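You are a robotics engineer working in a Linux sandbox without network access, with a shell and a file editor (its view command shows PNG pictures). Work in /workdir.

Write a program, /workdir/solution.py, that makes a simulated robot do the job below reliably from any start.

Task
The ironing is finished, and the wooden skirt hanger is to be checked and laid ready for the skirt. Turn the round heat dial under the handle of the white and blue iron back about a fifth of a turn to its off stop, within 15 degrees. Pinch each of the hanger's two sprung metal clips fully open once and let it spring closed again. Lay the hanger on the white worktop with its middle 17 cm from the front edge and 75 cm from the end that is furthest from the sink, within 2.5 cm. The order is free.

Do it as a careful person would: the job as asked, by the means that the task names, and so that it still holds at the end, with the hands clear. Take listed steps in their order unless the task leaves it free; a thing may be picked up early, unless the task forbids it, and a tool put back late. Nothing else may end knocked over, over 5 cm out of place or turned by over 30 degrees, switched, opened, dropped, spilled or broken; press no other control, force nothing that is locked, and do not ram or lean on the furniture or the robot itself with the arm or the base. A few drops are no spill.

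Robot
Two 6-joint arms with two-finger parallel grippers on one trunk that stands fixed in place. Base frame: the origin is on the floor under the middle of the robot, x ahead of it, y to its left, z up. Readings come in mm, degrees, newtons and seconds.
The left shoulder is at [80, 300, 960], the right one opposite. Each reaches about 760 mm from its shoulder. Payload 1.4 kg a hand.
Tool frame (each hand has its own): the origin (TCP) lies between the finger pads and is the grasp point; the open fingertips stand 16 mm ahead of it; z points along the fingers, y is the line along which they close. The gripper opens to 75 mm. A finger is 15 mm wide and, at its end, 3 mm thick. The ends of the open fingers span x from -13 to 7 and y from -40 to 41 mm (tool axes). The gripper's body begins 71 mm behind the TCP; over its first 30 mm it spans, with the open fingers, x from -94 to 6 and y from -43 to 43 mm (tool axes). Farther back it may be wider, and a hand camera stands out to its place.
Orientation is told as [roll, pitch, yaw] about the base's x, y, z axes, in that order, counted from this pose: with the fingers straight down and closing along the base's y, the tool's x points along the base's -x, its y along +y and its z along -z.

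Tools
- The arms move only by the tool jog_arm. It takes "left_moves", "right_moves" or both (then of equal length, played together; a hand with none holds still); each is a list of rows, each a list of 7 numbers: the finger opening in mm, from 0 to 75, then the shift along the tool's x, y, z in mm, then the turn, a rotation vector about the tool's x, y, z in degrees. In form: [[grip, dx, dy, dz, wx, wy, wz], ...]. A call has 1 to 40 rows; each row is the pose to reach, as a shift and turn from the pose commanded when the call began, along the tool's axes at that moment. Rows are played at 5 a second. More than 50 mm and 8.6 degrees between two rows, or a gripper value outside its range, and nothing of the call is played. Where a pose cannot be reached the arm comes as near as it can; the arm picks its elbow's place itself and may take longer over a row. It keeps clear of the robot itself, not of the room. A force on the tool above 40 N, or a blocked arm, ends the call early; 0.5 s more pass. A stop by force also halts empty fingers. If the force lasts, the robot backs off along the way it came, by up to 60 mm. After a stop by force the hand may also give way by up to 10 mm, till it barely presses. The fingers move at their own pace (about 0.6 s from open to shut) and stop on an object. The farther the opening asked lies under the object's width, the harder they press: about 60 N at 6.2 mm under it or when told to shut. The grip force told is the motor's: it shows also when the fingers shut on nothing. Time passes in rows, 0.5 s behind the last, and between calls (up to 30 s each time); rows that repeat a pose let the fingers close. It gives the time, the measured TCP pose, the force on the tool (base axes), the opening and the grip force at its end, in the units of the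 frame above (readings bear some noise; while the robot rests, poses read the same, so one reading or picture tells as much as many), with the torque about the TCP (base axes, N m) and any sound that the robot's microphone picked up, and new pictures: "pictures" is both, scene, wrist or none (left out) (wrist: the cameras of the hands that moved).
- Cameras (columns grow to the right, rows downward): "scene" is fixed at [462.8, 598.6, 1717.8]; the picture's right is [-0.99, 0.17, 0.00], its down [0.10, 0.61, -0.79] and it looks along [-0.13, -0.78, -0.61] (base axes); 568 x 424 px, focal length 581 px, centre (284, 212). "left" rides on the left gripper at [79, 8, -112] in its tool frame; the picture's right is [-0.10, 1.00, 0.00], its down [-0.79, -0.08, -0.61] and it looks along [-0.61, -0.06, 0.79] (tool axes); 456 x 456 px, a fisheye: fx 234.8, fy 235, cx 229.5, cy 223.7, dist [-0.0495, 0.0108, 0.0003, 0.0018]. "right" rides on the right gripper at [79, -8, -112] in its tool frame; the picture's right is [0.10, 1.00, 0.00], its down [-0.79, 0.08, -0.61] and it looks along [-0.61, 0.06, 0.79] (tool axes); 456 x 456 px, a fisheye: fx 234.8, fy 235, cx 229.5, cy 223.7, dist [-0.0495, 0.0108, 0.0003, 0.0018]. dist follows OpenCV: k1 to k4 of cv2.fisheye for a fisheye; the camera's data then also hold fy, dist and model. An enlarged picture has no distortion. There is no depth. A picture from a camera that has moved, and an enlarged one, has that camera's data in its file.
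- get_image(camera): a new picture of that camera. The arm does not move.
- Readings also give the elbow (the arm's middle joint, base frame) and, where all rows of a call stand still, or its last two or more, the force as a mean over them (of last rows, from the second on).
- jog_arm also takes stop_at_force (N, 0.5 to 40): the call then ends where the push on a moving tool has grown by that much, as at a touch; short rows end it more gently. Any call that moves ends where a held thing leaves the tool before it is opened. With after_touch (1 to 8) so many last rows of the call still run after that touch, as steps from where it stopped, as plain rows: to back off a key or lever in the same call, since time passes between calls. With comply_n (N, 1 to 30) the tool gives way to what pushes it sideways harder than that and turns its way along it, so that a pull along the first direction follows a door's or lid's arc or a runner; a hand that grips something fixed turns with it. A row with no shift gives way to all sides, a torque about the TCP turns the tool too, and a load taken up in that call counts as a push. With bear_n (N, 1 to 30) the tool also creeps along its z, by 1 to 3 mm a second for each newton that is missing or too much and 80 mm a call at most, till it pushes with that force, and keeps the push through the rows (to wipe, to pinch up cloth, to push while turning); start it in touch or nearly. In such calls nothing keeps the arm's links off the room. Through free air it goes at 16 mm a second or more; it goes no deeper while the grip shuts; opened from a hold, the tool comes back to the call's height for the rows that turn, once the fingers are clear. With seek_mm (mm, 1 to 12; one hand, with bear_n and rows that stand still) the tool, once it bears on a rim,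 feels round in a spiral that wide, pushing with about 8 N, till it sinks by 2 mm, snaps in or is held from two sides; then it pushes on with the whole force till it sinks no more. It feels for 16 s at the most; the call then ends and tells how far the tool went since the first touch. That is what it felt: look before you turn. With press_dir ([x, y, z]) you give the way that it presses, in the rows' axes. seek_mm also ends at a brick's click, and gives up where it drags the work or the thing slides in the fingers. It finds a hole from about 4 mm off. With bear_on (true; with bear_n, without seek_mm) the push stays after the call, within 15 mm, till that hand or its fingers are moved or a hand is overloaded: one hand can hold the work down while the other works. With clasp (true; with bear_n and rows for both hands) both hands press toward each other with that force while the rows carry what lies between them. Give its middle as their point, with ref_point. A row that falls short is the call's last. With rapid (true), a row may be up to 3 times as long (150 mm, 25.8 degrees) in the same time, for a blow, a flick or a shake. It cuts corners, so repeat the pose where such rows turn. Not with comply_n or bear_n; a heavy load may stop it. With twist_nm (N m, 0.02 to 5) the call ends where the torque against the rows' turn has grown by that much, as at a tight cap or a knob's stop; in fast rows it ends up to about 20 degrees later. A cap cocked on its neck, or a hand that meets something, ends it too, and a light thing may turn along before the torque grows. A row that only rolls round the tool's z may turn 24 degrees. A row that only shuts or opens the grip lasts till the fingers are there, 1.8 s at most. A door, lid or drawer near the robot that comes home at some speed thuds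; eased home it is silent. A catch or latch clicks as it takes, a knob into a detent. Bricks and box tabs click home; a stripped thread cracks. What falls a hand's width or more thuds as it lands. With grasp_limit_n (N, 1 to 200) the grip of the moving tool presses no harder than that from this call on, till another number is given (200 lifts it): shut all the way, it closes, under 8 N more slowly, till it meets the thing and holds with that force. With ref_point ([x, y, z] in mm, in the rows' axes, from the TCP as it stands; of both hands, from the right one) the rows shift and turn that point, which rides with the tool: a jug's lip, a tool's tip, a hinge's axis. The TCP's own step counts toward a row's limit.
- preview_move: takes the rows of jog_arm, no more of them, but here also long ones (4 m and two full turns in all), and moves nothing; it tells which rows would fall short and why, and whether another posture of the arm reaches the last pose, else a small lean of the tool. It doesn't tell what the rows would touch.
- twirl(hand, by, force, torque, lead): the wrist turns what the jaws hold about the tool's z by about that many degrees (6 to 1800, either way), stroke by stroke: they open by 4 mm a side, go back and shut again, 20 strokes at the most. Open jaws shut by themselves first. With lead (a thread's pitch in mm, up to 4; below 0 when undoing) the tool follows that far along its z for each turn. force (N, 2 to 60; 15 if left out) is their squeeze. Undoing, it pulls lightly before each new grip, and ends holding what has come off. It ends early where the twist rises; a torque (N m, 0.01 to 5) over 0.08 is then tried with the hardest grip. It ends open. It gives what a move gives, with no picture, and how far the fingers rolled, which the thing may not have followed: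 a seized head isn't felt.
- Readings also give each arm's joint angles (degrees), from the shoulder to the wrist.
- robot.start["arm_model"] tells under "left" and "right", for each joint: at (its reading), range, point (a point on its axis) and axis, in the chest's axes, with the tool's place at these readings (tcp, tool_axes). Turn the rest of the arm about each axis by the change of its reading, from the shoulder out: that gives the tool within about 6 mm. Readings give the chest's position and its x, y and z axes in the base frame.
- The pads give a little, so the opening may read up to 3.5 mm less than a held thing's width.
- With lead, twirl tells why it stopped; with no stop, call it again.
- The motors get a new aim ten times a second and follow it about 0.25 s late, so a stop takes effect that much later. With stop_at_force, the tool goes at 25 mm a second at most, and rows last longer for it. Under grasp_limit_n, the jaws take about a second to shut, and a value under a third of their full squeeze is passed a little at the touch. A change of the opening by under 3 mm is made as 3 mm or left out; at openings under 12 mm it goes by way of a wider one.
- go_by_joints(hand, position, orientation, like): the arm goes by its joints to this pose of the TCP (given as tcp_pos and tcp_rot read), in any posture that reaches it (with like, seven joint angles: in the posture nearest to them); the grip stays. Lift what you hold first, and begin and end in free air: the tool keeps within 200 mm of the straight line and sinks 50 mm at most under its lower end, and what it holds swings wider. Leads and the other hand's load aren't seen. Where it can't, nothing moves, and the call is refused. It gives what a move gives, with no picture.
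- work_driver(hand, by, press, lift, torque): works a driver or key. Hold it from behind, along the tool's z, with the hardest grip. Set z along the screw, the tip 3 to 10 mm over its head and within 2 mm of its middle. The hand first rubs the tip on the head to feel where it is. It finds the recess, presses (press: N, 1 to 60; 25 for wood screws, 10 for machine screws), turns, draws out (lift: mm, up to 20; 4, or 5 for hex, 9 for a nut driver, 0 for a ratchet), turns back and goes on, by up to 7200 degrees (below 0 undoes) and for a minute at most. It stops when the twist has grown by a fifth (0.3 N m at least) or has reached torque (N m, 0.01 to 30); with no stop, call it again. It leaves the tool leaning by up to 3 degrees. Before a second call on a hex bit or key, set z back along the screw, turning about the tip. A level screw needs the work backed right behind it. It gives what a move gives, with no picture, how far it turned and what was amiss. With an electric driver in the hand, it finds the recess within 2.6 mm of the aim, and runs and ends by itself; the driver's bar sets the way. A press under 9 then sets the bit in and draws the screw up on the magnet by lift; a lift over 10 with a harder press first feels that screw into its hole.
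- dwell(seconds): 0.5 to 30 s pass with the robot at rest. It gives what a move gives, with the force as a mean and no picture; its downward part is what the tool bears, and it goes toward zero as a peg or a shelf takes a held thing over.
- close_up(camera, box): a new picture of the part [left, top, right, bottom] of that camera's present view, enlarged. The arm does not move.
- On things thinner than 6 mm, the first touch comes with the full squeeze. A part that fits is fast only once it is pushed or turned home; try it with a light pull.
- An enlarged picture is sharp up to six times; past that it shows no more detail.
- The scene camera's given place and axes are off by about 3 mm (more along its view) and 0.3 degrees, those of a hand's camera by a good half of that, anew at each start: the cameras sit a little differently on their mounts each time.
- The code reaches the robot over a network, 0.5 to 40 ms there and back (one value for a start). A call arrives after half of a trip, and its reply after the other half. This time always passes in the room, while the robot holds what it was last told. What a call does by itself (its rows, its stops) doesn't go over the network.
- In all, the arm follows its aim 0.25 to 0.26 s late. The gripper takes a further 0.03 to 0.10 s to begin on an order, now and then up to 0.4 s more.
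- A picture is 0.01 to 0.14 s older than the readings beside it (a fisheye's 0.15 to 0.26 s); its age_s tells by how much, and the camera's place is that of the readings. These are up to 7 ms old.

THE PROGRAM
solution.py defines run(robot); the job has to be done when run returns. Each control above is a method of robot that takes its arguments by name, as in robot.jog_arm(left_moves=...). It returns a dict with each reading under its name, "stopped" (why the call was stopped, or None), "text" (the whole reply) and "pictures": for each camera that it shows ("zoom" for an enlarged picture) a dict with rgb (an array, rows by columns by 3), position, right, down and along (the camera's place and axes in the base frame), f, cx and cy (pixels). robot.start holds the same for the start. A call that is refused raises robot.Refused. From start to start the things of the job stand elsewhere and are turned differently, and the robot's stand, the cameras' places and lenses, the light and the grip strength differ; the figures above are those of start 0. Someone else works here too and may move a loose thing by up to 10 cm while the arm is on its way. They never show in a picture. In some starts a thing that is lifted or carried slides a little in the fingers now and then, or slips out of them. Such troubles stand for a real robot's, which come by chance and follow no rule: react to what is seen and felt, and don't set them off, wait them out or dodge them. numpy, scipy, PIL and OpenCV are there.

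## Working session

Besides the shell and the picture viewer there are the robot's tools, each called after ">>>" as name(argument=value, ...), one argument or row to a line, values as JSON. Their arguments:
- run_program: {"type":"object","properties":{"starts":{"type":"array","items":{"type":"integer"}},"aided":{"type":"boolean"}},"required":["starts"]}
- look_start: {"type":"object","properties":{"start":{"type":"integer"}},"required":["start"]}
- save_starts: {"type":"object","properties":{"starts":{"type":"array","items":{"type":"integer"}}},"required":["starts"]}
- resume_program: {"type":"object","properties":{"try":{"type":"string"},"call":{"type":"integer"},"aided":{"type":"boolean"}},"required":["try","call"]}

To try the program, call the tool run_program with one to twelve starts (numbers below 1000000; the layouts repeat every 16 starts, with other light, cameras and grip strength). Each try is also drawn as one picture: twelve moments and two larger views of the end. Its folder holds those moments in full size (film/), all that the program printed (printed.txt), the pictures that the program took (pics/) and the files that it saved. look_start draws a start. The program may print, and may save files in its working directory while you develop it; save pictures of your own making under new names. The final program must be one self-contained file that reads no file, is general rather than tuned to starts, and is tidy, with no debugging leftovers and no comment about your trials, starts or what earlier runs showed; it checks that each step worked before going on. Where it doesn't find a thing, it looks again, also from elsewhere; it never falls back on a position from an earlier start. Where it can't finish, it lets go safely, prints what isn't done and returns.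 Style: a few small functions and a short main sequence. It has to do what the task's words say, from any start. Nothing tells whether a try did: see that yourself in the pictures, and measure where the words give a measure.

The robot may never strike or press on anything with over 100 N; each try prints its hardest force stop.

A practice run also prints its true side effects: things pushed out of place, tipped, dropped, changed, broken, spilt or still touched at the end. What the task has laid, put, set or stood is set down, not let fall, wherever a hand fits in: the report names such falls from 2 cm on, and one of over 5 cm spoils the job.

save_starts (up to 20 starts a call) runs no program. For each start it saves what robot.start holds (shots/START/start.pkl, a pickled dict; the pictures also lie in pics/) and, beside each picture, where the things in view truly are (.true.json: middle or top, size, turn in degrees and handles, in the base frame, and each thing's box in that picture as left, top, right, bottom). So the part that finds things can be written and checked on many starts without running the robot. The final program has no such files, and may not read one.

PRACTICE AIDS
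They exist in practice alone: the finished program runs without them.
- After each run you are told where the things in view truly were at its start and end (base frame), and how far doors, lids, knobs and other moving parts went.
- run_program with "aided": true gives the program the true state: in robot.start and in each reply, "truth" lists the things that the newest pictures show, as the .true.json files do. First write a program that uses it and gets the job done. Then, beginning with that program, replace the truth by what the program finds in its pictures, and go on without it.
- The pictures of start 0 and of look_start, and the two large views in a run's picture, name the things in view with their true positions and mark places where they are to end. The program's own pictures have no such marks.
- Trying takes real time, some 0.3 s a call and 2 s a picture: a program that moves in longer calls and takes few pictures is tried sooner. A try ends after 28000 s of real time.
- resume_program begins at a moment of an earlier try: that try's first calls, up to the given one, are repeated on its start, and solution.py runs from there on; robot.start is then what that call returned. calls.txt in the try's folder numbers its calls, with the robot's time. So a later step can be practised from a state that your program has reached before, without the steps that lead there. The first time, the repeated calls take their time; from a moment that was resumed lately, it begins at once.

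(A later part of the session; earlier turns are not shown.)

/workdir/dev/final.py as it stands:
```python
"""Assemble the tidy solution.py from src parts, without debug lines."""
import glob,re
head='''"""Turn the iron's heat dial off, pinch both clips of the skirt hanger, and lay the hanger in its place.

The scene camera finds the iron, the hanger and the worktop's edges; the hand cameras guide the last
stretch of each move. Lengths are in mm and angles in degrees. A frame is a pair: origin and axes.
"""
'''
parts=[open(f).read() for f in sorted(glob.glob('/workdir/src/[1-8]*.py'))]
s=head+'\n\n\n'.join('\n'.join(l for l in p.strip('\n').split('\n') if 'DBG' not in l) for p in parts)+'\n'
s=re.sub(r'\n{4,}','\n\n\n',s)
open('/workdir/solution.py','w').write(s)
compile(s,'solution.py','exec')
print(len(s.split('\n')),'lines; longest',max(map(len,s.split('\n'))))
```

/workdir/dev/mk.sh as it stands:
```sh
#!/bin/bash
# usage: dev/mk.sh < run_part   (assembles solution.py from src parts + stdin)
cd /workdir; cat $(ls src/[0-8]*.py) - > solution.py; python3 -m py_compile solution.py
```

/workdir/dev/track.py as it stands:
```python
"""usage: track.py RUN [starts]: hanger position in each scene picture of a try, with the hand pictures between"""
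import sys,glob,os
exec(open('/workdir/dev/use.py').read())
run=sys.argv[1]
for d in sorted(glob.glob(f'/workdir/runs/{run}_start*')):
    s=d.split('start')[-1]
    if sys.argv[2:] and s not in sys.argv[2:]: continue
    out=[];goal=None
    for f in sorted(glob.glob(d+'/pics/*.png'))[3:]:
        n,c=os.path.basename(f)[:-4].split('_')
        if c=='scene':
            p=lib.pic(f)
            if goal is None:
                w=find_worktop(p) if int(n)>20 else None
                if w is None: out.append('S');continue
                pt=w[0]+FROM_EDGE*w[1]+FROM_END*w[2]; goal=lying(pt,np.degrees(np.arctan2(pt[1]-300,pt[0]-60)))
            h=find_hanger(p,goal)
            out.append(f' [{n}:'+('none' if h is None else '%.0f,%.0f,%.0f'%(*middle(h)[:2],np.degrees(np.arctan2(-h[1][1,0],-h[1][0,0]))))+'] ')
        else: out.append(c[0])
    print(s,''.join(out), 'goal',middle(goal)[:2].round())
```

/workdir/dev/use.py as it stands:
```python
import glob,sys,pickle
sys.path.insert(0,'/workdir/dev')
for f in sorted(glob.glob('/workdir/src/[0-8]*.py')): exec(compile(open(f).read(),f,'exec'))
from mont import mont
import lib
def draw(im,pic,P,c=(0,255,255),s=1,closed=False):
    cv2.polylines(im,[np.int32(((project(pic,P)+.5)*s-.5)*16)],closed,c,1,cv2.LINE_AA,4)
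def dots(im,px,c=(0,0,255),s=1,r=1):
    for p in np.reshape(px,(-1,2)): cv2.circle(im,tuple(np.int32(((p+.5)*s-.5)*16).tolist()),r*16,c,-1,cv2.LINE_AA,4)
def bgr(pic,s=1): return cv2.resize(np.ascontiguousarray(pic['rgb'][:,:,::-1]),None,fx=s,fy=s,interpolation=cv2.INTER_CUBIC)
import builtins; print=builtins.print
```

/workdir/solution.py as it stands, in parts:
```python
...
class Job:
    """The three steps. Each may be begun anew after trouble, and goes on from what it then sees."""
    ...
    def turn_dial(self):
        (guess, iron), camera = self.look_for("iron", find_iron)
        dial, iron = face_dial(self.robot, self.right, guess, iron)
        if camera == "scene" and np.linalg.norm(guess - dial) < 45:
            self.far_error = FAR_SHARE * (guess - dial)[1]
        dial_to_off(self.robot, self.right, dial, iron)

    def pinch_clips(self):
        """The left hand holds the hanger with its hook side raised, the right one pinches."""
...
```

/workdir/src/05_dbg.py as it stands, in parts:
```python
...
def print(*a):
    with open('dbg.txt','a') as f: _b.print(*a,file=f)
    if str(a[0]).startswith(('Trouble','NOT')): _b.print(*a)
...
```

>>> run_program(
  starts=[1012,1013,1014,1015,1016,1017,1018,1019,1020,1021,1022,1023],
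)

```text
start 1012: the program ran to its end; ended at 331 s after 168 calls; force stops 0; side effects: none; picture: runs/030_start1012/film.png
truly, at the start (base frame, mm): steam iron heat dial middle [625.0, -471.0, 1018.0], turned to 70.0 degrees (shut 0.0, open 270.0); skirt hanger left clip middle [606.0, -162.0, 923.0], turned to -0.0 degrees (shut 0.0, open 22.0); skirt hanger right clip middle [386.0, -162.0, 923.0], turned to -0.0 degrees (shut 0.0, open 22.0); skirt hanger middle [496.0, -183.0, 916.0], turned -180.0 degrees; white worktop top [530.0, -50.0, 910.0], turned -180.0 degrees; washer programme dial middle [349.0, 270.0, 754.0], turned to 0.0 degrees (shut 0.0, open 300.0); washer start button middle [355.0, 473.0, 730.0], slid to -0.0 (shut 0.0, open 3.0); washer extra rinse button middle [355.0, 517.0, 730.0], slid to -0.0 (shut 0.0, open 3.0); washer spin speed button middle [355.0, 561.0, 730.0], slid to -0.0 (shut 0.0, open 3.0); bucket handle middle [399.0, 81.0, 666.0], turned to -0.0 degrees (shut 0.0, open 200.0); boiler mains switch middle [261.0, -587.0, 1101.0], turned to 10.0 degrees (shut -10.0, open 10.0); steam iron middle [619.0, -469.0, 1035.0], turned 160.0 degrees; steam iron cord middle [671.0, -538.0, 918.0]; bucket middle [452.0, 5.0, 601.0], turned -180.0 degrees; detergent drawer middle [417.0, 710.0, 736.0], slid to 0.0 (shut 0.0, open 150.0)
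truly, at the end (base frame, mm): steam iron heat dial middle [625.0, -471.0, 1018.0], turned to 0.0 degrees (shut 0.0, open 270.0); skirt hanger left clip middle [645.0, 145.0, 923.0], turned to -0.0 degrees (shut 0.0, open 22.0); skirt hanger right clip middle [434.0, 207.0, 923.0], turned to -0.0 degrees (shut 0.0, open 22.0); skirt hanger middle [533.0, 156.0, 916.0], turned 164.0 degrees; white worktop top [530.0, -50.0, 910.0], turned -180.0 degrees; boiler mains switch middle [261.0, -587.0, 1101.0], turned to 10.0 degrees (shut -10.0, open 10.0); steam iron middle [619.0, -469.0, 1035.0], turned 160.0 degrees
truly, parts that move: steam iron heat dial turns from 0 (shut) to 270 (open) degrees: 70 at the start, -0 to 70 on the way, 0 at the end; skirt hanger left clip turns from 0 (shut) to 22 (open) degrees: -0 at the start, -0 to 22 on the way, -0 at the end; skirt hanger right clip turns from 0 (shut) to 22 (open) degrees: -0 at the start, -0 to 22 on the way, -0 at the end; washer programme dial turns from 0 (shut) to 300 (open) degrees: 0 at the start, 0 to 0 on the way, 0 at the end; washer start button slides from 0 (shut) to 3 (open) mm: -0 at the start, -0 to -0 on the way, -0 at the end; washer extra rinse button slides from 0 (shut) to 3 (open) mm: -0 at the start, -0 to -0 on the way, -0 at the end; washer spin speed button slides from 0 (shut) to 3 (open) mm: -0 at the start, -0 to -0 on the way, -0 at the end; bucket handle turns from 0 (shut) to 200 (open) degrees: -0 at the start, -0 to -0 on the way, -0 at the end
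Trouble in the step 'lay the hanger in its place': the hanger is no longer where it was seen

start 1013: the program ran to its end; ended at 246 s after 130 calls; force stops 0; side effects: none; picture: runs/030_start1013/film.png
truly, at the start (base frame, mm): steam iron heat dial middle [625.0, -521.0, 1018.0], turned to 70.0 degrees (shut 0.0, open 270.0); skirt hanger left clip middle [619.0, -261.0, 923.0], turned to -0.0 degrees (shut 0.0, open 22.0); skirt hanger right clip middle [399.0, -261.0, 923.0], turned to -0.0 degrees (shut 0.0, open 22.0); skirt hanger middle [509.0, -282.0, 916.0], turned -180.0 degrees; white worktop top [530.0, -100.0, 910.0], turned -180.0 degrees; washer programme dial middle [349.0, 220.0, 754.0], turned to 0.0 degrees (shut 0.0, open 300.0); washer start button middle [355.0, 423.0, 730.0], slid to -0.0 (shut 0.0, open 3.0); washer extra rinse button middle [355.0, 467.0, 730.0], slid to -0.0 (shut 0.0, open 3.0); washer spin speed button middle [355.0, 511.0, 730.0], slid to -0.0 (shut 0.0, open 3.0); bucket handle middle [399.0, 31.0, 666.0], turned to -0.0 degrees (shut 0.0, open 200.0); boiler mains switch middle [261.0, -637.0, 1101.0], turned to 10.0 degrees (shut -10.0, open 10.0); detergent drawer middle [417.0, 660.0, 736.0], slid to 0.0 (shut 0.0, open 150.0); bucket middle [452.0, -45.0, 601.0], turned -180.0 degrees; steam iron middle [619.0, -519.0, 1035.0], turned 160.0 degrees
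truly, at the end (base frame, mm): steam iron heat dial middle [625.0, -521.0, 1018.0], turned to 0.0 degrees (shut 0.0, open 270.0); skirt hanger left clip middle [645.0, 79.0, 923.0], turned to -0.0 degrees (shut 0.0, open 22.0); skirt hanger right clip middle [439.0, 157.0, 923.0], turned to -0.0 degrees (shut 0.0, open 22.0); skirt hanger middle [535.0, 98.0, 916.0], turned 159.0 degrees; white worktop top [530.0, -100.0, 910.0], turned -180.0 degrees; boiler mains switch middle [261.0, -637.0, 1101.0], turned to 10.0 degrees (shut -10.0, open 10.0); washer spin speed button middle [355.0, 511.0, 730.0], slid to -0.0 (shut 0.0, open 3.0); washer extra rinse button middle [355.0, 467.0, 730.0], slid to -0.0 (shut 0.0, open 3.0); washer start button middle [355.0, 423.0, 730.0], slid to -0.0 (shut 0.0, open 3.0); steam iron middle [619.0, -519.0, 1035.0], turned 160.0 degrees; detergent drawer middle [417.0, 660.0, 736.0], slid to 0.0 (shut 0.0, open 150.0)
truly, parts that move: steam iron heat dial turns from 0 (shut) to 270 (open) degrees: 70 at the start, -0 to 70.1 on the way, 0 at the end; skirt hanger left clip turns from 0 (shut) to 22 (open) degrees: -0 at the start, -0 to 22 on the way, -0 at the end; skirt hanger right clip turns from 0 (shut) to 22 (open) degrees: -0 at the start, -0 to 22 on the way, -0 at the end; washer programme dial turns from 0 (shut) to 300 (open) degrees: 0 at the start, 0 to 0 on the way, 0 at the end; washer start button slides from 0 (shut) to 3 (open) mm: -0 at the start, -0 to -0 on the way, -0 at the end; washer extra rinse button slides from 0 (shut) to 3 (open) mm: -0 at the start, -0 to -0 on the way, -0 at the end; washer spin speed button slides from 0 (shut) to 3 (open) mm: -0 at the start, -0 to -0 on the way, -0 at the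 end; bucket handle turns from 0 (shut) to 200 (open) degrees: -0 at the start, -0 to -0 on the way, -0 at the end

start 1014: the program ran to its end; ended at 244 s after 131 calls; force stops 0; side effects: none; picture: runs/030_start1014/film.png
truly, at the start (base frame, mm): steam iron heat dial middle [575.0, -571.0, 1018.0], turned to 70.0 degrees (shut 0.0, open 270.0); skirt hanger left clip middle [562.0, -155.0, 923.0], turned to -0.0 degrees (shut 0.0, open 22.0); skirt hanger right clip middle [342.0, -155.0, 923.0], turned to -0.0 degrees (shut 0.0, open 22.0); skirt hanger middle [452.0, -176.0, 916.0], turned -180.0 degrees; white worktop top [480.0, -150.0, 910.0], turned -180.0 degrees; washer programme dial middle [299.0, 170.0, 754.0], turned to 0.0 degrees (shut 0.0, open 300.0); washer start button middle [305.0, 373.0, 730.0], slid to -0.0 (shut 0.0, open 3.0); washer extra rinse button middle [305.0, 417.0, 730.0], slid to -0.0 (shut 0.0, open 3.0); washer spin speed button middle [305.0, 461.0, 730.0], slid to -0.0 (shut 0.0, open 3.0); steam iron middle [569.0, -569.0, 1035.0], turned 160.0 degrees; detergent drawer middle [367.0, 610.0, 736.0], slid to 0.0 (shut 0.0, open 150.0); steam iron cord middle [621.0, -638.0, 918.0]; handkerchief middle [718.0, 422.0, 918.0], its own corners [[817.0, 533.0, 919.0], [610.0, 518.0, 918.0], [619.0, 311.0, 918.0], [826.0, 324.0, 918.0]], 100% lying open
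truly, at the end (base frame, mm): steam iron heat dial middle [575.0, -571.0, 1018.0], turned to 0.0 degrees (shut 0.0, open 270.0); skirt hanger left clip middle [591.0, 20.0, 923.0], turned to -0.0 degrees (shut 0.0, open 22.0); skirt hanger right clip middle [402.0, 132.0, 923.0], turned to -0.0 degrees (shut 0.0, open 22.0); skirt hanger middle [485.0, 58.0, 916.0], turned 149.0 degrees; white worktop top [480.0, -150.0, 910.0], turned -180.0 degrees; washer spin speed button middle [305.0, 461.0, 730.0], slid to -0.0 (shut 0.0, open 3.0); washer extra rinse button middle [305.0, 417.0, 730.0], slid to -0.0 (shut 0.0, open 3.0); detergent drawer middle [367.0, 610.0, 736.0], slid to 0.0 (shut 0.0, open 150.0); washer start button middle [305.0, 373.0, 730.0], slid to -0.0 (shut 0.0, open 3.0); steam iron middle [569.0, -569.0, 1035.0], turned 160.0 degrees; boiler mains switch middle [211.0, -687.0, 1101.0], turned to 10.0 degrees (shut -10.0, open 10.0)
truly, parts that move: steam iron heat dial turns from 0 (shut) to 270 (open) degrees: 70 at the start, -0 to 70 on the way, 0 at the end; skirt hanger left clip turns from 0 (shut) to 22 (open) degrees: -0 at the start, -0 to 22 on the way, -0 at the end; skirt hanger right clip turns from 0 (shut) to 22 (open) degrees: -0 at the start, -0 to 22 on the way, -0 at the end; washer programme dial turns from 0 (shut) to 300 (open) degrees: 0 at the start, 0 to 0 on the way, 0 at the end; washer start button slides from 0 (shut) to 3 (open) mm: -0 at the start, -0 to -0 on the way, -0 at the end; washer extra rinse button slides from 0 (shut) to 3 (open) mm: -0 at the start, -0 to -0 on the way, -0 at the end; washer spin speed button slides from 0 (shut) to 3 (open) mm: -0 at the start, -0 to -0 on the way, -0 at the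 end; detergent drawer slides from 0 (shut) to 150 (open) mm: 0 at the start, 0 to 0 on the way, 0 at the end
Trouble in the step 'pinch both clips': the hanger is no longer where it was seen

start 1015: the program ran to its end; ended at 305 s after 157 calls; force stops 0; side effects: none; picture: runs/030_start1015/film.png
truly, at the start (base frame, mm): steam iron heat dial middle [575.0, -571.0, 1018.0], turned to 70.0 degrees (shut 0.0, open 270.0); skirt hanger left clip middle [595.0, -148.0, 923.0], turned to -0.0 degrees (shut 0.0, open 22.0); skirt hanger right clip middle [375.0, -148.0, 923.0], turned to -0.0 degrees (shut 0.0, open 22.0); skirt hanger middle [485.0, -169.0, 916.0], turned -180.0 degrees; white worktop top [480.0, -150.0, 910.0], turned -180.0 degrees; washer programme dial middle [299.0, 170.0, 754.0], turned to 0.0 degrees (shut 0.0, open 300.0); washer start button middle [305.0, 373.0, 730.0], slid to -0.0 (shut 0.0, open 3.0); washer extra rinse button middle [305.0, 417.0, 730.0], slid to -0.0 (shut 0.0, open 3.0); washer spin speed button middle [305.0, 461.0, 730.0], slid to -0.0 (shut 0.0, open 3.0); steam iron middle [569.0, -569.0, 1035.0], turned 160.0 degrees; detergent drawer middle [367.0, 610.0, 736.0], slid to 0.0 (shut 0.0, open 150.0); steam iron cord middle [621.0, -638.0, 918.0]; handkerchief middle [718.0, 422.0, 918.0], its own corners [[817.0, 533.0, 919.0], [610.0, 518.0, 918.0], [619.0, 311.0, 918.0], [826.0, 324.0, 918.0]], 100% lying open
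truly, at the end (base frame, mm): steam iron heat dial middle [576.0, -572.0, 1018.0], turned to 0.0 degrees (shut 0.0, open 270.0); skirt hanger left clip middle [583.0, 12.0, 923.0], turned to -0.0 degrees (shut 0.0, open 22.0); skirt hanger right clip middle [394.0, 125.0, 923.0], turned to -0.0 degrees (shut 0.0, open 22.0); skirt hanger middle [478.0, 50.0, 916.0], turned 149.0 degrees; white worktop top [480.0, -150.0, 910.0], turned -180.0 degrees; washer spin speed button middle [305.0, 461.0, 730.0], slid to -0.0 (shut 0.0, open 3.0); washer extra rinse button middle [305.0, 417.0, 730.0], slid to -0.0 (shut 0.0, open 3.0); washer start button middle [305.0, 373.0, 730.0], slid to -0.0 (shut 0.0, open 3.0); detergent drawer middle [367.0, 610.0, 736.0], slid to 0.0 (shut 0.0, open 150.0); steam iron middle [570.0, -570.0, 1035.0], turned 160.0 degrees
truly, parts that move: steam iron heat dial turns from 0 (shut) to 270 (open) degrees: 70 at the start, -0 to 70 on the way, 0 at the end; skirt hanger left clip turns from 0 (shut) to 22 (open) degrees: -0 at the start, -0 to 22 on the way, -0 at the end; skirt hanger right clip turns from 0 (shut) to 22 (open) degrees: -0 at the start, -0 to 22 on the way, -0 at the end; washer programme dial turns from 0 (shut) to 300 (open) degrees: 0 at the start, 0 to 0 on the way, 0 at the end; washer start button slides from 0 (shut) to 3 (open) mm: -0 at the start, -0 to -0 on the way, -0 at the end; washer extra rinse button slides from 0 (shut) to 3 (open) mm: -0 at the start, -0 to -0 on the way, -0 at the end; washer spin speed button slides from 0 (shut) to 3 (open) mm: -0 at the start, -0 to -0 on the way, -0 at the end; detergent drawer slides from 0 (shut) to 150 (open) mm: 0 at the start, 0 to 0 on the way, 0 at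 the end

start 1016: the program ran to its end; ended at 388 s after 196 calls; force stops 0; side effects: none; picture: runs/030_start1016/film.png
truly, at the start (base frame, mm): steam iron heat dial middle [575.0, -571.0, 1018.0], turned to 70.0 degrees (shut 0.0, open 270.0); skirt hanger left clip middle [565.0, -177.0, 923.0], turned to -0.0 degrees (shut 0.0, open 22.0); skirt hanger right clip middle [345.0, -177.0, 923.0], turned to -0.0 degrees (shut 0.0, open 22.0); skirt hanger middle [455.0, -198.0, 916.0], turned -180.0 degrees; white worktop top [480.0, -150.0, 910.0], turned -180.0 degrees; washer programme dial middle [299.0, 170.0, 754.0], turned to 0.0 degrees (shut 0.0, open 300.0); washer start button middle [305.0, 373.0, 730.0], slid to -0.0 (shut 0.0, open 3.0); washer extra rinse button middle [305.0, 417.0, 730.0], slid to -0.0 (shut 0.0, open 3.0); washer spin speed button middle [305.0, 461.0, 730.0], slid to -0.0 (shut 0.0, open 3.0); steam iron middle [569.0, -569.0, 1035.0], turned 160.0 degrees; detergent drawer middle [367.0, 610.0, 736.0], slid to 0.0 (shut 0.0, open 150.0); steam iron cord middle [621.0, -638.0, 918.0]; handkerchief middle [718.0, 422.0, 918.0], its own corners [[817.0, 533.0, 919.0], [610.0, 518.0, 918.0], [619.0, 311.0, 918.0], [826.0, 324.0, 918.0]], 100% lying open
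truly, at the end (base frame, mm): steam iron heat dial middle [575.0, -571.0, 1018.0], turned to 0.0 degrees (shut 0.0, open 270.0); skirt hanger left clip middle [585.0, 3.0, 923.0], turned to -0.0 degrees (shut 0.0, open 22.0); skirt hanger right clip middle [397.0, 116.0, 923.0], turned to -0.0 degrees (shut 0.0, open 22.0); skirt hanger middle [480.0, 42.0, 916.0], turned 149.0 degrees; white worktop top [480.0, -150.0, 910.0], turned -180.0 degrees; washer spin speed button middle [305.0, 461.0, 730.0], slid to -0.0 (shut 0.0, open 3.0); washer extra rinse button middle [305.0, 417.0, 730.0], slid to -0.0 (shut 0.0, open 3.0); washer start button middle [305.0, 373.0, 730.0], slid to -0.0 (shut 0.0, open 3.0); detergent drawer middle [367.0, 610.0, 736.0], slid to 0.0 (shut 0.0, open 150.0); steam iron middle [569.0, -569.0, 1035.0], turned 160.0 degrees
truly, parts that move: steam iron heat dial turns from 0 (shut) to 270 (open) degrees: 70 at the start, -0 to 70 on the way, 0 at the end; skirt hanger left clip turns from 0 (shut) to 22 (open) degrees: -0 at the start, -0 to 22 on the way, -0 at the end; skirt hanger right clip turns from 0 (shut) to 22 (open) degrees: -0 at the start, -0 to 22 on the way, -0 at the end; washer programme dial turns from 0 (shut) to 300 (open) degrees: 0 at the start, 0 to 0 on the way, 0 at the end; washer start button slides from 0 (shut) to 3 (open) mm: -0 at the start, -0 to -0 on the way, -0 at the end; washer extra rinse button slides from 0 (shut) to 3 (open) mm: -0 at the start, -0 to -0 on the way, -0 at the end; washer spin speed button slides from 0 (shut) to 3 (open) mm: -0 at the start, -0 to -0 on the way, -0 at the end; detergent drawer slides from 0 (shut) to 150 (open) mm: 0 at the start, 0 to 0 on the way, 0 at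 the end
Trouble in the step 'lay the hanger in its place': the left arm stopped in row 8 (left hand): the held thing left the tool; the commanded pose is now the measured one
Trouble in the step 'lay the hanger in its place': the hanger is no longer where it was seen

start 1017: the program ran to its end; ended at 252 s after 130 calls; force stops 0; side effects: none; picture: runs/030_start1017/film.png
truly, at the start (base frame, mm): steam iron heat dial middle [575.0, -521.0, 1018.0], turned to 70.0 degrees (shut 0.0, open 270.0); skirt hanger left clip middle [567.0, -176.0, 923.0], turned to -0.0 degrees (shut 0.0, open 22.0); skirt hanger right clip middle [347.0, -176.0, 923.0], turned to -0.0 degrees (shut 0.0, open 22.0); skirt hanger middle [457.0, -197.0, 916.0], turned -180.0 degrees; white worktop top [480.0, -100.0, 910.0], turned -180.0 degrees; washer programme dial middle [299.0, 220.0, 754.0], turned to 0.0 degrees (shut 0.0, open 300.0); washer start button middle [305.0, 423.0, 730.0], slid to -0.0 (shut 0.0, open 3.0); washer extra rinse button middle [305.0, 467.0, 730.0], slid to -0.0 (shut 0.0, open 3.0); steam iron middle [569.0, -519.0, 1035.0], turned 160.0 degrees; washer spin speed button middle [305.0, 511.0, 730.0], slid to -0.0 (shut 0.0, open 3.0); steam iron cord middle [621.0, -588.0, 918.0]
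truly, at the end (base frame, mm): steam iron heat dial middle [575.0, -521.0, 1018.0], turned to 0.0 degrees (shut 0.0, open 270.0); skirt hanger left clip middle [592.0, 76.0, 923.0], turned to -0.0 degrees (shut 0.0, open 22.0); skirt hanger right clip middle [390.0, 164.0, 923.0], turned to -0.0 degrees (shut 0.0, open 22.0); skirt hanger middle [483.0, 101.0, 916.0], turned 156.0 degrees; white worktop top [480.0, -100.0, 910.0], turned -180.0 degrees; washer spin speed button middle [305.0, 511.0, 730.0], slid to -0.0 (shut 0.0, open 3.0); washer extra rinse button middle [305.0, 467.0, 730.0], slid to -0.0 (shut 0.0, open 3.0); washer start button middle [305.0, 423.0, 730.0], slid to -0.0 (shut 0.0, open 3.0); steam iron middle [569.0, -519.0, 1035.0], turned 160.0 degrees; detergent drawer middle [367.0, 660.0, 736.0], slid to 0.0 (shut 0.0, open 150.0); steam iron cord middle [621.0, -588.0, 918.0]; washer programme dial middle [299.0, 220.0, 754.0], turned to 0.0 degrees (shut 0.0, open 300.0)
truly, parts that move: steam iron heat dial turns from 0 (shut) to 270 (open) degrees: 70 at the start, -0 to 70 on the way, 0 at the end; skirt hanger left clip turns from 0 (shut) to 22 (open) degrees: -0 at the start, -0 to 22 on the way, -0 at the end; skirt hanger right clip turns from 0 (shut) to 22 (open) degrees: -0 at the start, -0 to 22 on the way, -0 at the end; washer programme dial turns from 0 (shut) to 300 (open) degrees: 0 at the start, 0 to 0 on the way, 0 at the end; washer start button slides from 0 (shut) to 3 (open) mm: -0 at the start, -0 to -0 on the way, -0 at the end; washer extra rinse button slides from 0 (shut) to 3 (open) mm: -0 at the start, -0 to -0 on the way, -0 at the end; washer spin speed button slides from 0 (shut) to 3 (open) mm: -0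 at the start, -0 to -0 on the way, -0 at the end; detergent drawer slides from 0 (shut) to 150 (open) mm: 0 at the start, 0 to 0 on the way, 0 at the end

start 1018: the program ran to its end; ended at 250 s after 131 calls; force stops 0; side effects: none; picture: runs/030_start1018/film.png
truly, at the start (base frame, mm): steam iron heat dial middle [575.0, -521.0, 1018.0], turned to 70.0 degrees (shut 0.0, open 270.0); skirt hanger left clip middle [581.0, -158.0, 923.0], turned to -0.0 degrees (shut 0.0, open 22.0); skirt hanger right clip middle [361.0, -158.0, 923.0], turned to -0.0 degrees (shut 0.0, open 22.0); skirt hanger middle [471.0, -179.0, 916.0], turned -180.0 degrees; white worktop top [480.0, -100.0, 910.0], turned -180.0 degrees; washer programme dial middle [299.0, 220.0, 754.0], turned to 0.0 degrees (shut 0.0, open 300.0); washer start button middle [305.0, 423.0, 730.0], slid to -0.0 (shut 0.0, open 3.0); washer extra rinse button middle [305.0, 467.0, 730.0], slid to -0.0 (shut 0.0, open 3.0); steam iron middle [569.0, -519.0, 1035.0], turned 160.0 degrees; washer spin speed button middle [305.0, 511.0, 730.0], slid to -0.0 (shut 0.0, open 3.0); steam iron cord middle [621.0, -588.0, 918.0]
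truly, at the end (base frame, mm): steam iron heat dial middle [575.0, -521.0, 1018.0], turned to 0.0 degrees (shut 0.0, open 270.0); skirt hanger left clip middle [592.0, 67.0, 923.0], turned to -0.0 degrees (shut 0.0, open 22.0); skirt hanger right clip middle [393.0, 161.0, 923.0], turned to -0.0 degrees (shut 0.0, open 22.0); skirt hanger middle [484.0, 95.0, 916.0], turned 155.0 degrees; white worktop top [480.0, -100.0, 910.0], turned -180.0 degrees; washer spin speed button middle [305.0, 511.0, 730.0], slid to -0.0 (shut 0.0, open 3.0); washer extra rinse button middle [305.0, 467.0, 730.0], slid to -0.0 (shut 0.0, open 3.0); washer start button middle [305.0, 423.0, 730.0], slid to -0.0 (shut 0.0, open 3.0); boiler mains switch middle [211.0, -637.0, 1101.0], turned to 10.0 degrees (shut -10.0, open 10.0); steam iron middle [569.0, -519.0, 1035.0], turned 160.0 degrees; detergent drawer middle [367.0, 660.0, 736.0], slid to 0.0 (shut 0.0, open 150.0); washer programme dial middle [299.0, 220.0, 754.0], turned to 0.0 degrees (shut 0.0, open 300.0); steam iron cord middle [621.0, -588.0, 918.0]
truly, parts that move: steam iron heat dial turns from 0 (shut) to 270 (open) degrees: 70 at the start, -0 to 70 on the way, 0 at the end; skirt hanger left clip turns from 0 (shut) to 22 (open) degrees: -0 at the start, -0 to 22 on the way, -0 at the end; skirt hanger right clip turns from 0 (shut) to 22 (open) degrees: -0 at the start, -0 to 22 on the way, -0 at the end; washer programme dial turns from 0 (shut) to 300 (open) degrees: 0 at the start, 0 to 0 on the way, 0 at the end; washer start button slides from 0 (shut) to 3 (open) mm: -0 at the start, -0 to -0 on the way, -0 at the end; washer extra rinse button slides from 0 (shut) to 3 (open) mm: -0 at the start,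 -0 to -0 on the way, -0 at the end; washer spin speed button slides from 0 (shut) to 3 (open) mm: -0 at the start, -0 to -0 on the way, -0 at the end; detergent drawer slides from 0 (shut) to 150 (open) mm: 0 at the start, 0 to 0 on the way, 0 at the end

start 1019: the program ran to its end; ended at 834 s after 424 calls; force stops 0; side effects: none; picture: runs/030_start1019/film.png
truly, at the start (base frame, mm): steam iron heat dial middle [575.0, -571.0, 1018.0], turned to 70.0 degrees (shut 0.0, open 270.0); skirt hanger left clip middle [554.0, -148.0, 923.0], turned to -0.0 degrees (shut 0.0, open 22.0); skirt hanger right clip middle [334.0, -148.0, 923.0], turned to -0.0 degrees (shut 0.0, open 22.0); skirt hanger middle [444.0, -169.0, 916.0], turned -180.0 degrees; white worktop top [480.0, -150.0, 910.0], turned -180.0 degrees; boiler mains switch middle [211.0, -687.0, 1101.0], turned to 10.0 degrees (shut -10.0, open 10.0); washer programme dial middle [299.0, 170.0, 754.0], turned to 0.0 degrees (shut 0.0, open 300.0); washer start button middle [305.0, 373.0, 730.0], slid to -0.0 (shut 0.0, open 3.0); washer extra rinse button middle [305.0, 417.0, 730.0], slid to -0.0 (shut 0.0, open 3.0); washer spin speed button middle [305.0, 461.0, 730.0], slid to -0.0 (shut 0.0, open 3.0); steam iron middle [569.0, -569.0, 1035.0], turned 160.0 degrees; steam iron cord middle [621.0, -638.0, 918.0]; detergent drawer middle [367.0, 610.0, 736.0], slid to 0.0 (shut 0.0, open 150.0); handkerchief middle [718.0, 422.0, 918.0], its own corners [[817.0, 533.0, 919.0], [610.0, 518.0, 918.0], [619.0, 311.0, 918.0], [826.0, 324.0, 918.0]], 100% lying open
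truly, at the end (base frame, mm): steam iron heat dial middle [575.0, -571.0, 1018.0], turned to 0.0 degrees (shut 0.0, open 270.0); skirt hanger left clip middle [598.0, 44.0, 923.0], turned to -0.0 degrees (shut 0.0, open 22.0); skirt hanger right clip middle [403.0, 147.0, 923.0], turned to -0.0 degrees (shut 0.0, open 22.0); skirt hanger middle [491.0, 77.0, 916.0], turned 152.0 degrees; white worktop top [480.0, -150.0, 910.0], turned -180.0 degrees; boiler mains switch middle [211.0, -687.0, 1101.0], turned to 10.0 degrees (shut -10.0, open 10.0)
truly, parts that move: steam iron heat dial turns from 0 (shut) to 270 (open) degrees: 70 at the start, -0 to 70 on the way, 0 at the end; skirt hanger left clip turns from 0 (shut) to 22 (open) degrees: -0 at the start, -0 to 22 on the way, -0 at the end; skirt hanger right clip turns from 0 (shut) to 22 (open) degrees: -0 at the start, -0 to 22 on the way, -0 at the end; boiler mains switch turns from -10 (shut) to 10 (open) degrees: 10 at the start, 10 to 10 on the way, 10 at the end; washer programme dial turns from 0 (shut) to 300 (open) degrees: 0 at the start, 0 to 0 on the way, 0 at the end; washer start button slides from 0 (shut) to 3 (open) mm: -0 at the start, -0 to -0 on the way, -0 at the end; washer extra rinse button slides from 0 (shut) to 3 (open) mm: -0 at the start, -0 to -0 on the way, -0 at the end; washer spin speed button slides from 0 (shut) to 3 (open) mm: -0 at the start, -0 to -0 on the way, -0 at the end
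Trouble in the step 'pinch both clips': a clip was not pinched fully open
Trouble in the step 'pinch both clips': a clip was not pinched fully open
Trouble in the step 'pinch both clips': a clip was not pinched fully open
Trouble in the step 'pinch both clips': a clip was not pinched fully open

start 1020: the program ran to its end; ended at 317 s after 164 calls; force stops 0; side effects: none; picture: runs/030_start1020/film.png
truly, at the start (base frame, mm): steam iron heat dial middle [575.0, -521.0, 1018.0], turned to 70.0 degrees (shut 0.0, open 270.0); skirt hanger left clip middle [587.0, -230.0, 923.0], turned to -0.0 degrees (shut 0.0, open 22.0); skirt hanger right clip middle [367.0, -230.0, 923.0], turned to -0.0 degrees (shut 0.0, open 22.0); skirt hanger middle [477.0, -251.0, 916.0], turned -180.0 degrees; white worktop top [480.0, -100.0, 910.0], turned -180.0 degrees; washer programme dial middle [299.0, 220.0, 754.0], turned to 0.0 degrees (shut 0.0, open 300.0); washer start button middle [305.0, 423.0, 730.0], slid to -0.0 (shut 0.0, open 3.0); washer extra rinse button middle [305.0, 467.0, 730.0], slid to -0.0 (shut 0.0, open 3.0); steam iron middle [569.0, -519.0, 1035.0], turned 160.0 degrees; washer spin speed button middle [305.0, 511.0, 730.0], slid to -0.0 (shut 0.0, open 3.0); steam iron cord middle [621.0, -588.0, 918.0]
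truly, at the end (base frame, mm): steam iron heat dial middle [575.0, -521.0, 1018.0], turned to 0.0 degrees (shut 0.0, open 270.0); skirt hanger left clip middle [593.0, 75.0, 923.0], turned to -0.0 degrees (shut 0.0, open 22.0); skirt hanger right clip middle [396.0, 174.0, 923.0], turned to -0.0 degrees (shut 0.0, open 22.0); skirt hanger middle [485.0, 106.0, 916.0], turned 153.0 degrees; white worktop top [480.0, -100.0, 910.0], turned -180.0 degrees; boiler mains switch middle [211.0, -637.0, 1101.0], turned to 10.0 degrees (shut -10.0, open 10.0); steam iron middle [569.0, -519.0, 1035.0], turned 160.0 degrees
truly, parts that move: steam iron heat dial turns from 0 (shut) to 270 (open) degrees: 70 at the start, -0 to 70 on the way, 0 at the end; skirt hanger left clip turns from 0 (shut) to 22 (open) degrees: -0 at the start, -0 to 22 on the way, -0 at the end; skirt hanger right clip turns from 0 (shut) to 22 (open) degrees: -0 at the start, -0 to 22 on the way, -0 at the end; washer programme dial turns from 0 (shut) to 300 (open) degrees: 0 at the start, 0 to 0 on the way, 0 at the end; washer start button slides from 0 (shut) to 3 (open) mm: -0 at the start, -0 to -0 on the way, -0 at the end; washer extra rinse button slides from 0 (shut) to 3 (open) mm: -0 at the start, -0 to -0 on the way, -0 at the end; washer spin speed button slides from 0 (shut) to 3 (open) mm: -0 at the start, -0 to -0 on the way, -0 at the end; detergent drawer slides from 0 (shut) to 150 (open) mm: 0 at the start, 0 to 0 on the way, 0 at the end

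start 1021: the program ran to its end; ended at 308 s after 161 calls; force stops 0; side effects: none; picture: runs/030_start1021/film.png
truly, at the start (base frame, mm): steam iron heat dial middle [575.0, -521.0, 1018.0], turned to 70.0 degrees (shut 0.0, open 270.0); skirt hanger left clip middle [575.0, -186.0, 923.0], turned to -0.0 degrees (shut 0.0, open 22.0); skirt hanger right clip middle [355.0, -186.0, 923.0], turned to -0.0 degrees (shut 0.0, open 22.0); skirt hanger middle [465.0, -207.0, 916.0], turned -180.0 degrees; white worktop top [480.0, -100.0, 910.0], turned -180.0 degrees; washer extra rinse button middle [305.0, 467.0, 730.0], slid to -0.0 (shut 0.0, open 3.0); washer start button middle [305.0, 423.0, 730.0], slid to -0.0 (shut 0.0, open 3.0); washer spin speed button middle [305.0, 511.0, 730.0], slid to -0.0 (shut 0.0, open 3.0); steam iron middle [569.0, -519.0, 1035.0], turned 160.0 degrees; washer programme dial middle [299.0, 220.0, 754.0], turned to 0.0 degrees (shut 0.0, open 300.0); detergent drawer middle [367.0, 660.0, 736.0], slid to 0.0 (shut 0.0, open 150.0); steam iron cord middle [621.0, -588.0, 918.0]
truly, at the end (base frame, mm): steam iron heat dial middle [575.0, -521.0, 1018.0], turned to 0.0 degrees (shut 0.0, open 270.0); skirt hanger left clip middle [582.0, 63.0, 923.0], turned to -0.0 degrees (shut 0.0, open 22.0); skirt hanger right clip middle [388.0, 166.0, 923.0], turned to -0.0 degrees (shut 0.0, open 22.0); skirt hanger middle [475.0, 96.0, 916.0], turned 152.0 degrees; white worktop top [480.0, -100.0, 910.0], turned -180.0 degrees; washer spin speed button middle [305.0, 511.0, 730.0], slid to -0.0 (shut 0.0, open 3.0); washer extra rinse button middle [305.0, 467.0, 730.0], slid to -0.0 (shut 0.0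, open 3.0); washer start button middle [305.0, 423.0, 730.0], slid to -0.0 (shut 0.0, open 3.0); steam iron middle [569.0, -519.0, 1035.0], turned 160.0 degrees; detergent drawer middle [367.0, 660.0, 736.0], slid to 0.0 (shut 0.0, open 150.0); steam iron cord middle [621.0, -588.0, 918.0]; washer programme dial middle [299.0, 220.0, 754.0], turned to 0.0 degrees (shut 0.0, open 300.0)
truly, parts that move: steam iron heat dial turns from 0 (shut) to 270 (open) degrees: 70 at the start, -0 to 70 on the way, 0 at the end; skirt hanger left clip turns from 0 (shut) to 22 (open) degrees: -0 at the start, -0 to 22 on the way, -0 at the end; skirt hanger right clip turns from 0 (shut) to 22 (open) degrees: -0 at the start, -0 to 22 on the way, -0 at the end; washer extra rinse button slides from 0 (shut) to 3 (open) mm: -0 at the start, -0 to -0 on the way, -0 at the end; washer start button slides from 0 (shut) to 3 (open) mm: -0 at the start, -0 to -0 on the way, -0 at the end; washer spin speed button slides from 0 (shut) to 3 (open) mm: -0 at the start, -0 to -0 on the way, -0 at the end; washer programme dial turns from 0 (shut) to 300 (open) degrees: 0 at the start, 0 to 0 on the way, 0 at the end; detergent drawer slides from 0 (shut) to 150 (open) mm: 0 at the start, 0 to 0 on the way, 0 at the end
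Trouble in the step 'pinch both clips': the hanger is no longer where it was seen

start 1022: the program ran to its end; ended at 274 s after 140 calls; force stops 0; side effects: none; picture: runs/030_start1022/film.png
truly, at the start (base frame, mm): steam iron heat dial middle [575.0, -621.0, 1018.0], turned to 70.0 degrees (shut 0.0, open 270.0); skirt hanger left clip middle [551.0, -194.0, 923.0], turned to -0.0 degrees (shut 0.0, open 22.0); skirt hanger right clip middle [331.0, -194.0, 923.0], turned to -0.0 degrees (shut 0.0, open 22.0); skirt hanger middle [441.0, -215.0, 916.0], turned -180.0 degrees; white worktop top [480.0, -200.0, 910.0], turned -180.0 degrees; washer start button middle [305.0, 323.0, 730.0], slid to -0.0 (shut 0.0, open 3.0); washer extra rinse button middle [305.0, 367.0, 730.0], slid to -0.0 (shut 0.0, open 3.0); washer spin speed button middle [305.0, 411.0, 730.0], slid to -0.0 (shut 0.0, open 3.0); washer programme dial middle [299.0, 120.0, 754.0], turned to 0.0 degrees (shut 0.0, open 300.0); steam iron middle [569.0, -619.0, 1035.0], turned 160.0 degrees; detergent drawer middle [367.0, 560.0, 736.0], slid to 0.0 (shut 0.0, open 150.0); handkerchief middle [718.0, 372.0, 918.0], its own corners [[817.0, 483.0, 919.0], [610.0, 468.0, 918.0], [619.0, 261.0, 918.0], [826.0, 274.0, 918.0]], 100% lying open
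truly, at the end (base frame, mm): steam iron heat dial middle [575.0, -621.0, 1018.0], turned to 0.0 degrees (shut 0.0, open 270.0); skirt hanger left clip middle [580.0, -49.0, 923.0], turned to -0.0 degrees (shut 0.0, open 22.0); skirt hanger right clip middle [400.0, 78.0, 923.0], turned to -0.0 degrees (shut 0.0, open 22.0); skirt hanger middle [478.0, -3.0, 916.0], turned 145.0 degrees; white worktop top [480.0, -200.0, 910.0], turned -180.0 degrees; washer spin speed button middle [305.0, 411.0, 730.0], slid to -0.0 (shut 0.0, open 3.0); detergent drawer middle [367.0, 560.0, 736.0], slid to 0.0 (shut 0.0, open 150.0); washer extra rinse button middle [305.0, 367.0, 730.0], slid to -0.0 (shut 0.0, open 3.0); washer start button middle [305.0, 323.0, 730.0], slid to -0.0 (shut 0.0, open 3.0); bucket handle middle [349.0, -69.0, 666.0], turned to -0.0 degrees (shut 0.0, open 200.0); steam iron middle [569.0, -619.0, 1035.0], turned 160.0 degrees
truly, parts that move: steam iron heat dial turns from 0 (shut) to 270 (open) degrees: 70 at the start, -0 to 70 on the way, 0 at the end; skirt hanger left clip turns from 0 (shut) to 22 (open) degrees: -0 at the start, -0 to 22 on the way, -0 at the end; skirt hanger right clip turns from 0 (shut) to 22 (open) degrees: -0 at the start, -0 to 22 on the way, -0 at the end; washer start button slides from 0 (shut) to 3 (open) mm: -0 at the start, -0 to -0 on the way, -0 at the end; washer extra rinse button slides from 0 (shut) to 3 (open) mm: -0 at the start, -0 to -0 on the way, -0 at the end; washer spin speed button slides from 0 (shut) to 3 (open) mm: -0 at the start, -0 to -0 on the way, -0 at the end; washer programme dial turns from 0 (shut) to 300 (open) degrees: 0 at the start, 0 to 0 on the way, 0 at the end; detergent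 drawer slides from 0 (shut) to 150 (open) mm: 0 at the start, 0 to 0 on the way, 0 at the end
Trouble in the step 'pinch both clips': the hanger is no longer where it was seen

start 1023: the program ran to its end; ended at 204 s after 109 calls; force stops 0; side effects: none; picture: runs/030_start1023/film.png
truly, at the start (base frame, mm): steam iron heat dial middle [575.0, -421.0, 1018.0], turned to 70.0 degrees (shut 0.0, open 270.0); skirt hanger left clip middle [582.0, -126.0, 923.0], turned to -0.0 degrees (shut 0.0, open 22.0); skirt hanger right clip middle [362.0, -126.0, 923.0], turned to -0.0 degrees (shut 0.0, open 22.0); skirt hanger middle [472.0, -147.0, 916.0], turned -180.0 degrees; white worktop top [480.0, 0.0, 910.0], turned -180.0 degrees; boiler mains switch middle [211.0, -537.0, 1101.0], turned to 10.0 degrees (shut -10.0, open 10.0); washer start button middle [305.0, 523.0, 730.0], slid to -0.0 (shut 0.0, open 3.0); washer programme dial middle [299.0, 320.0, 754.0], turned to 0.0 degrees (shut 0.0, open 300.0); washer extra rinse button middle [305.0, 567.0, 730.0], slid to -0.0 (shut 0.0, open 3.0); steam iron middle [569.0, -419.0, 1035.0], turned 160.0 degrees; washer spin speed button middle [305.0, 611.0, 730.0], slid to -0.0 (shut 0.0, open 3.0); steam iron cord middle [621.0, -488.0, 918.0]; detergent drawer middle [367.0, 760.0, 736.0], slid to 0.0 (shut 0.0, open 150.0)
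truly, at the end (base frame, mm): steam iron heat dial middle [575.0, -421.0, 1018.0], turned to 0.0 degrees (shut 0.0, open 270.0); skirt hanger left clip middle [601.0, 204.0, 923.0], turned to -0.0 degrees (shut 0.0, open 22.0); skirt hanger right clip middle [384.0, 245.0, 923.0], turned to -0.0 degrees (shut 0.0, open 22.0); skirt hanger middle [489.0, 204.0, 916.0], turned 169.0 degrees; white worktop top [480.0, 0.0, 910.0], turned -180.0 degrees; steam iron middle [569.0, -419.0, 1035.0], turned 160.0 degrees; washer start button middle [305.0, 523.0, 730.0], slid to -0.0 (shut 0.0, open 3.0); washer extra rinse button middle [305.0, 567.0, 730.0], slid to -0.0 (shut 0.0, open 3.0); washer spin speed button middle [305.0, 611.0, 730.0], slid to -0.0 (shut 0.0, open 3.0); washer programme dial middle [299.0, 320.0, 754.0], turned to 0.0 degrees (shut 0.0, open 300.0); steam iron cord middle [621.0, -488.0, 918.0]; detergent drawer middle [367.0, 760.0, 736.0], slid to 0.0 (shut 0.0, open 150.0)
truly, parts that move: steam iron heat dial turns from 0 (shut) to 270 (open) degrees: 70 at the start, -0 to 70 on the way, 0 at the end; skirt hanger left clip turns from 0 (shut) to 22 (open) degrees: -0 at the start, -0 to 22 on the way, -0 at the end; skirt hanger right clip turns from 0 (shut) to 22 (open) degrees: -0 at the start, -0 to 22 on the way, -0 at the end; boiler mains switch turns from -10 (shut) to 10 (open) degrees: 10 at the start, 10 to 10 on the way, 10 at the end; washer start button slides from 0 (shut) to 3 (open) mm: -0 at the start, -0 to -0 on the way, -0 at the end; washer programme dial turns from 0 (shut) to 300 (open) degrees: 0 at the start, 0 to 0 on the way, 0 at the end; washer extra rinse button slides from 0 (shut) to 3 (open) mm: -0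 at the start, -0 to -0 on the way, -0 at the end; washer spin speed button slides from 0 (shut) to 3 (open) mm: -0 at the start, -0 to -0 on the way, -0 at the end
```

```bash
cd /workdir; python3 dev/track.py 030 1012 1016 1019 1021; sed -n '1p;$p' runs/030_start1019/calls.txt; ls runs/030_start1019/pics/*.png | tail -8
```

```text
1012 Srzrzrzrzrzrz [043:488,-192,0]  [044:488,-192,0] rr [072:452,-54,-12] llrrrrrr [136:532,150,-17] ll [148:none]  [151:none] lll [179:523,143,-16] ll [201:527,150,-17]  goal [525. 133.]
1016 Srzrzrzrzrzrz [040:449,-195,0]  [041:449,-195,0] rr [068:403,-43,-8] llrrrrrr [133:476,38,-31] ll [152:468,33,-31] ll [174:476,42,-31] ll [186:466,-10,-32] ll [208:477,43,-30] ll [230:476,43,-31]  goal [477.  51.]
1019 Srzrzrzrzrzrz [040:451,-163,0]  [041:452,-163,0] rr [070:428,-28,-12] llrrrrrrrrr [150:none]  [153:none] lllrrrrrrrrr [235:none]  [238:none] lllrrrrrrrrr [318:none]  [321:none] lllrrrrrrrrr [399:none]  [402:none] lllrrrrrr [465:none]  [468:none] l goal [489.  66.]
1021 Srzrzrzrzrzrz [043:471,-218,-0]  [044:471,-218,-0] rr [061:493,-304,-2] rr [085:426,-47,-8] llrrrrrr [149:489,82,-28] ll [171:483,84,-29] ll [193:482,86,-28]  goal [484.  84.]
1 4.2 s jog_arm
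424 834.5 s jog_arm
runs/030_start1019/pics/429_right.png
runs/030_start1019/pics/431_right.png
runs/030_start1019/pics/439_right.png
runs/030_start1019/pics/442_right.png
runs/030_start1019/pics/444_right.png
runs/030_start1019/pics/465_scene.png
runs/030_start1019/pics/468_scene.png
runs/030_start1019/pics/471_left.png
```

View /workdir/runs/030_start1019/film.png

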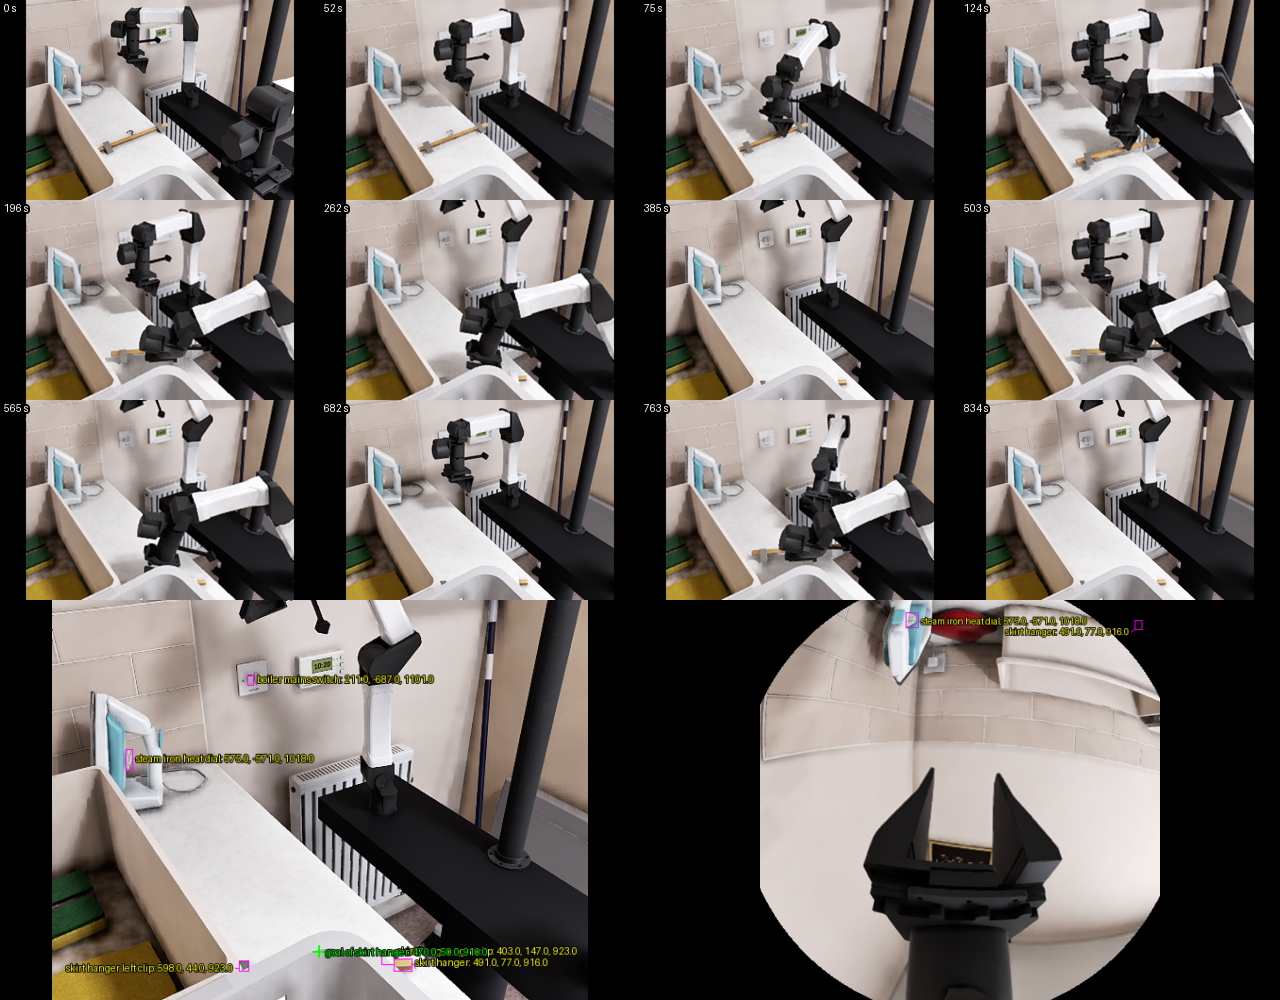

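```bash
cd /workdir && cat > dev/run_short.py <<'E'

def run(robot):
    job = Job(robot)
    job.turn_dial()
    try: job.pinch_clips()
    except Trouble as t: print('Trouble', t)
E
dev/mk.sh < dev/run_short.py
```

```text
(no output)
```

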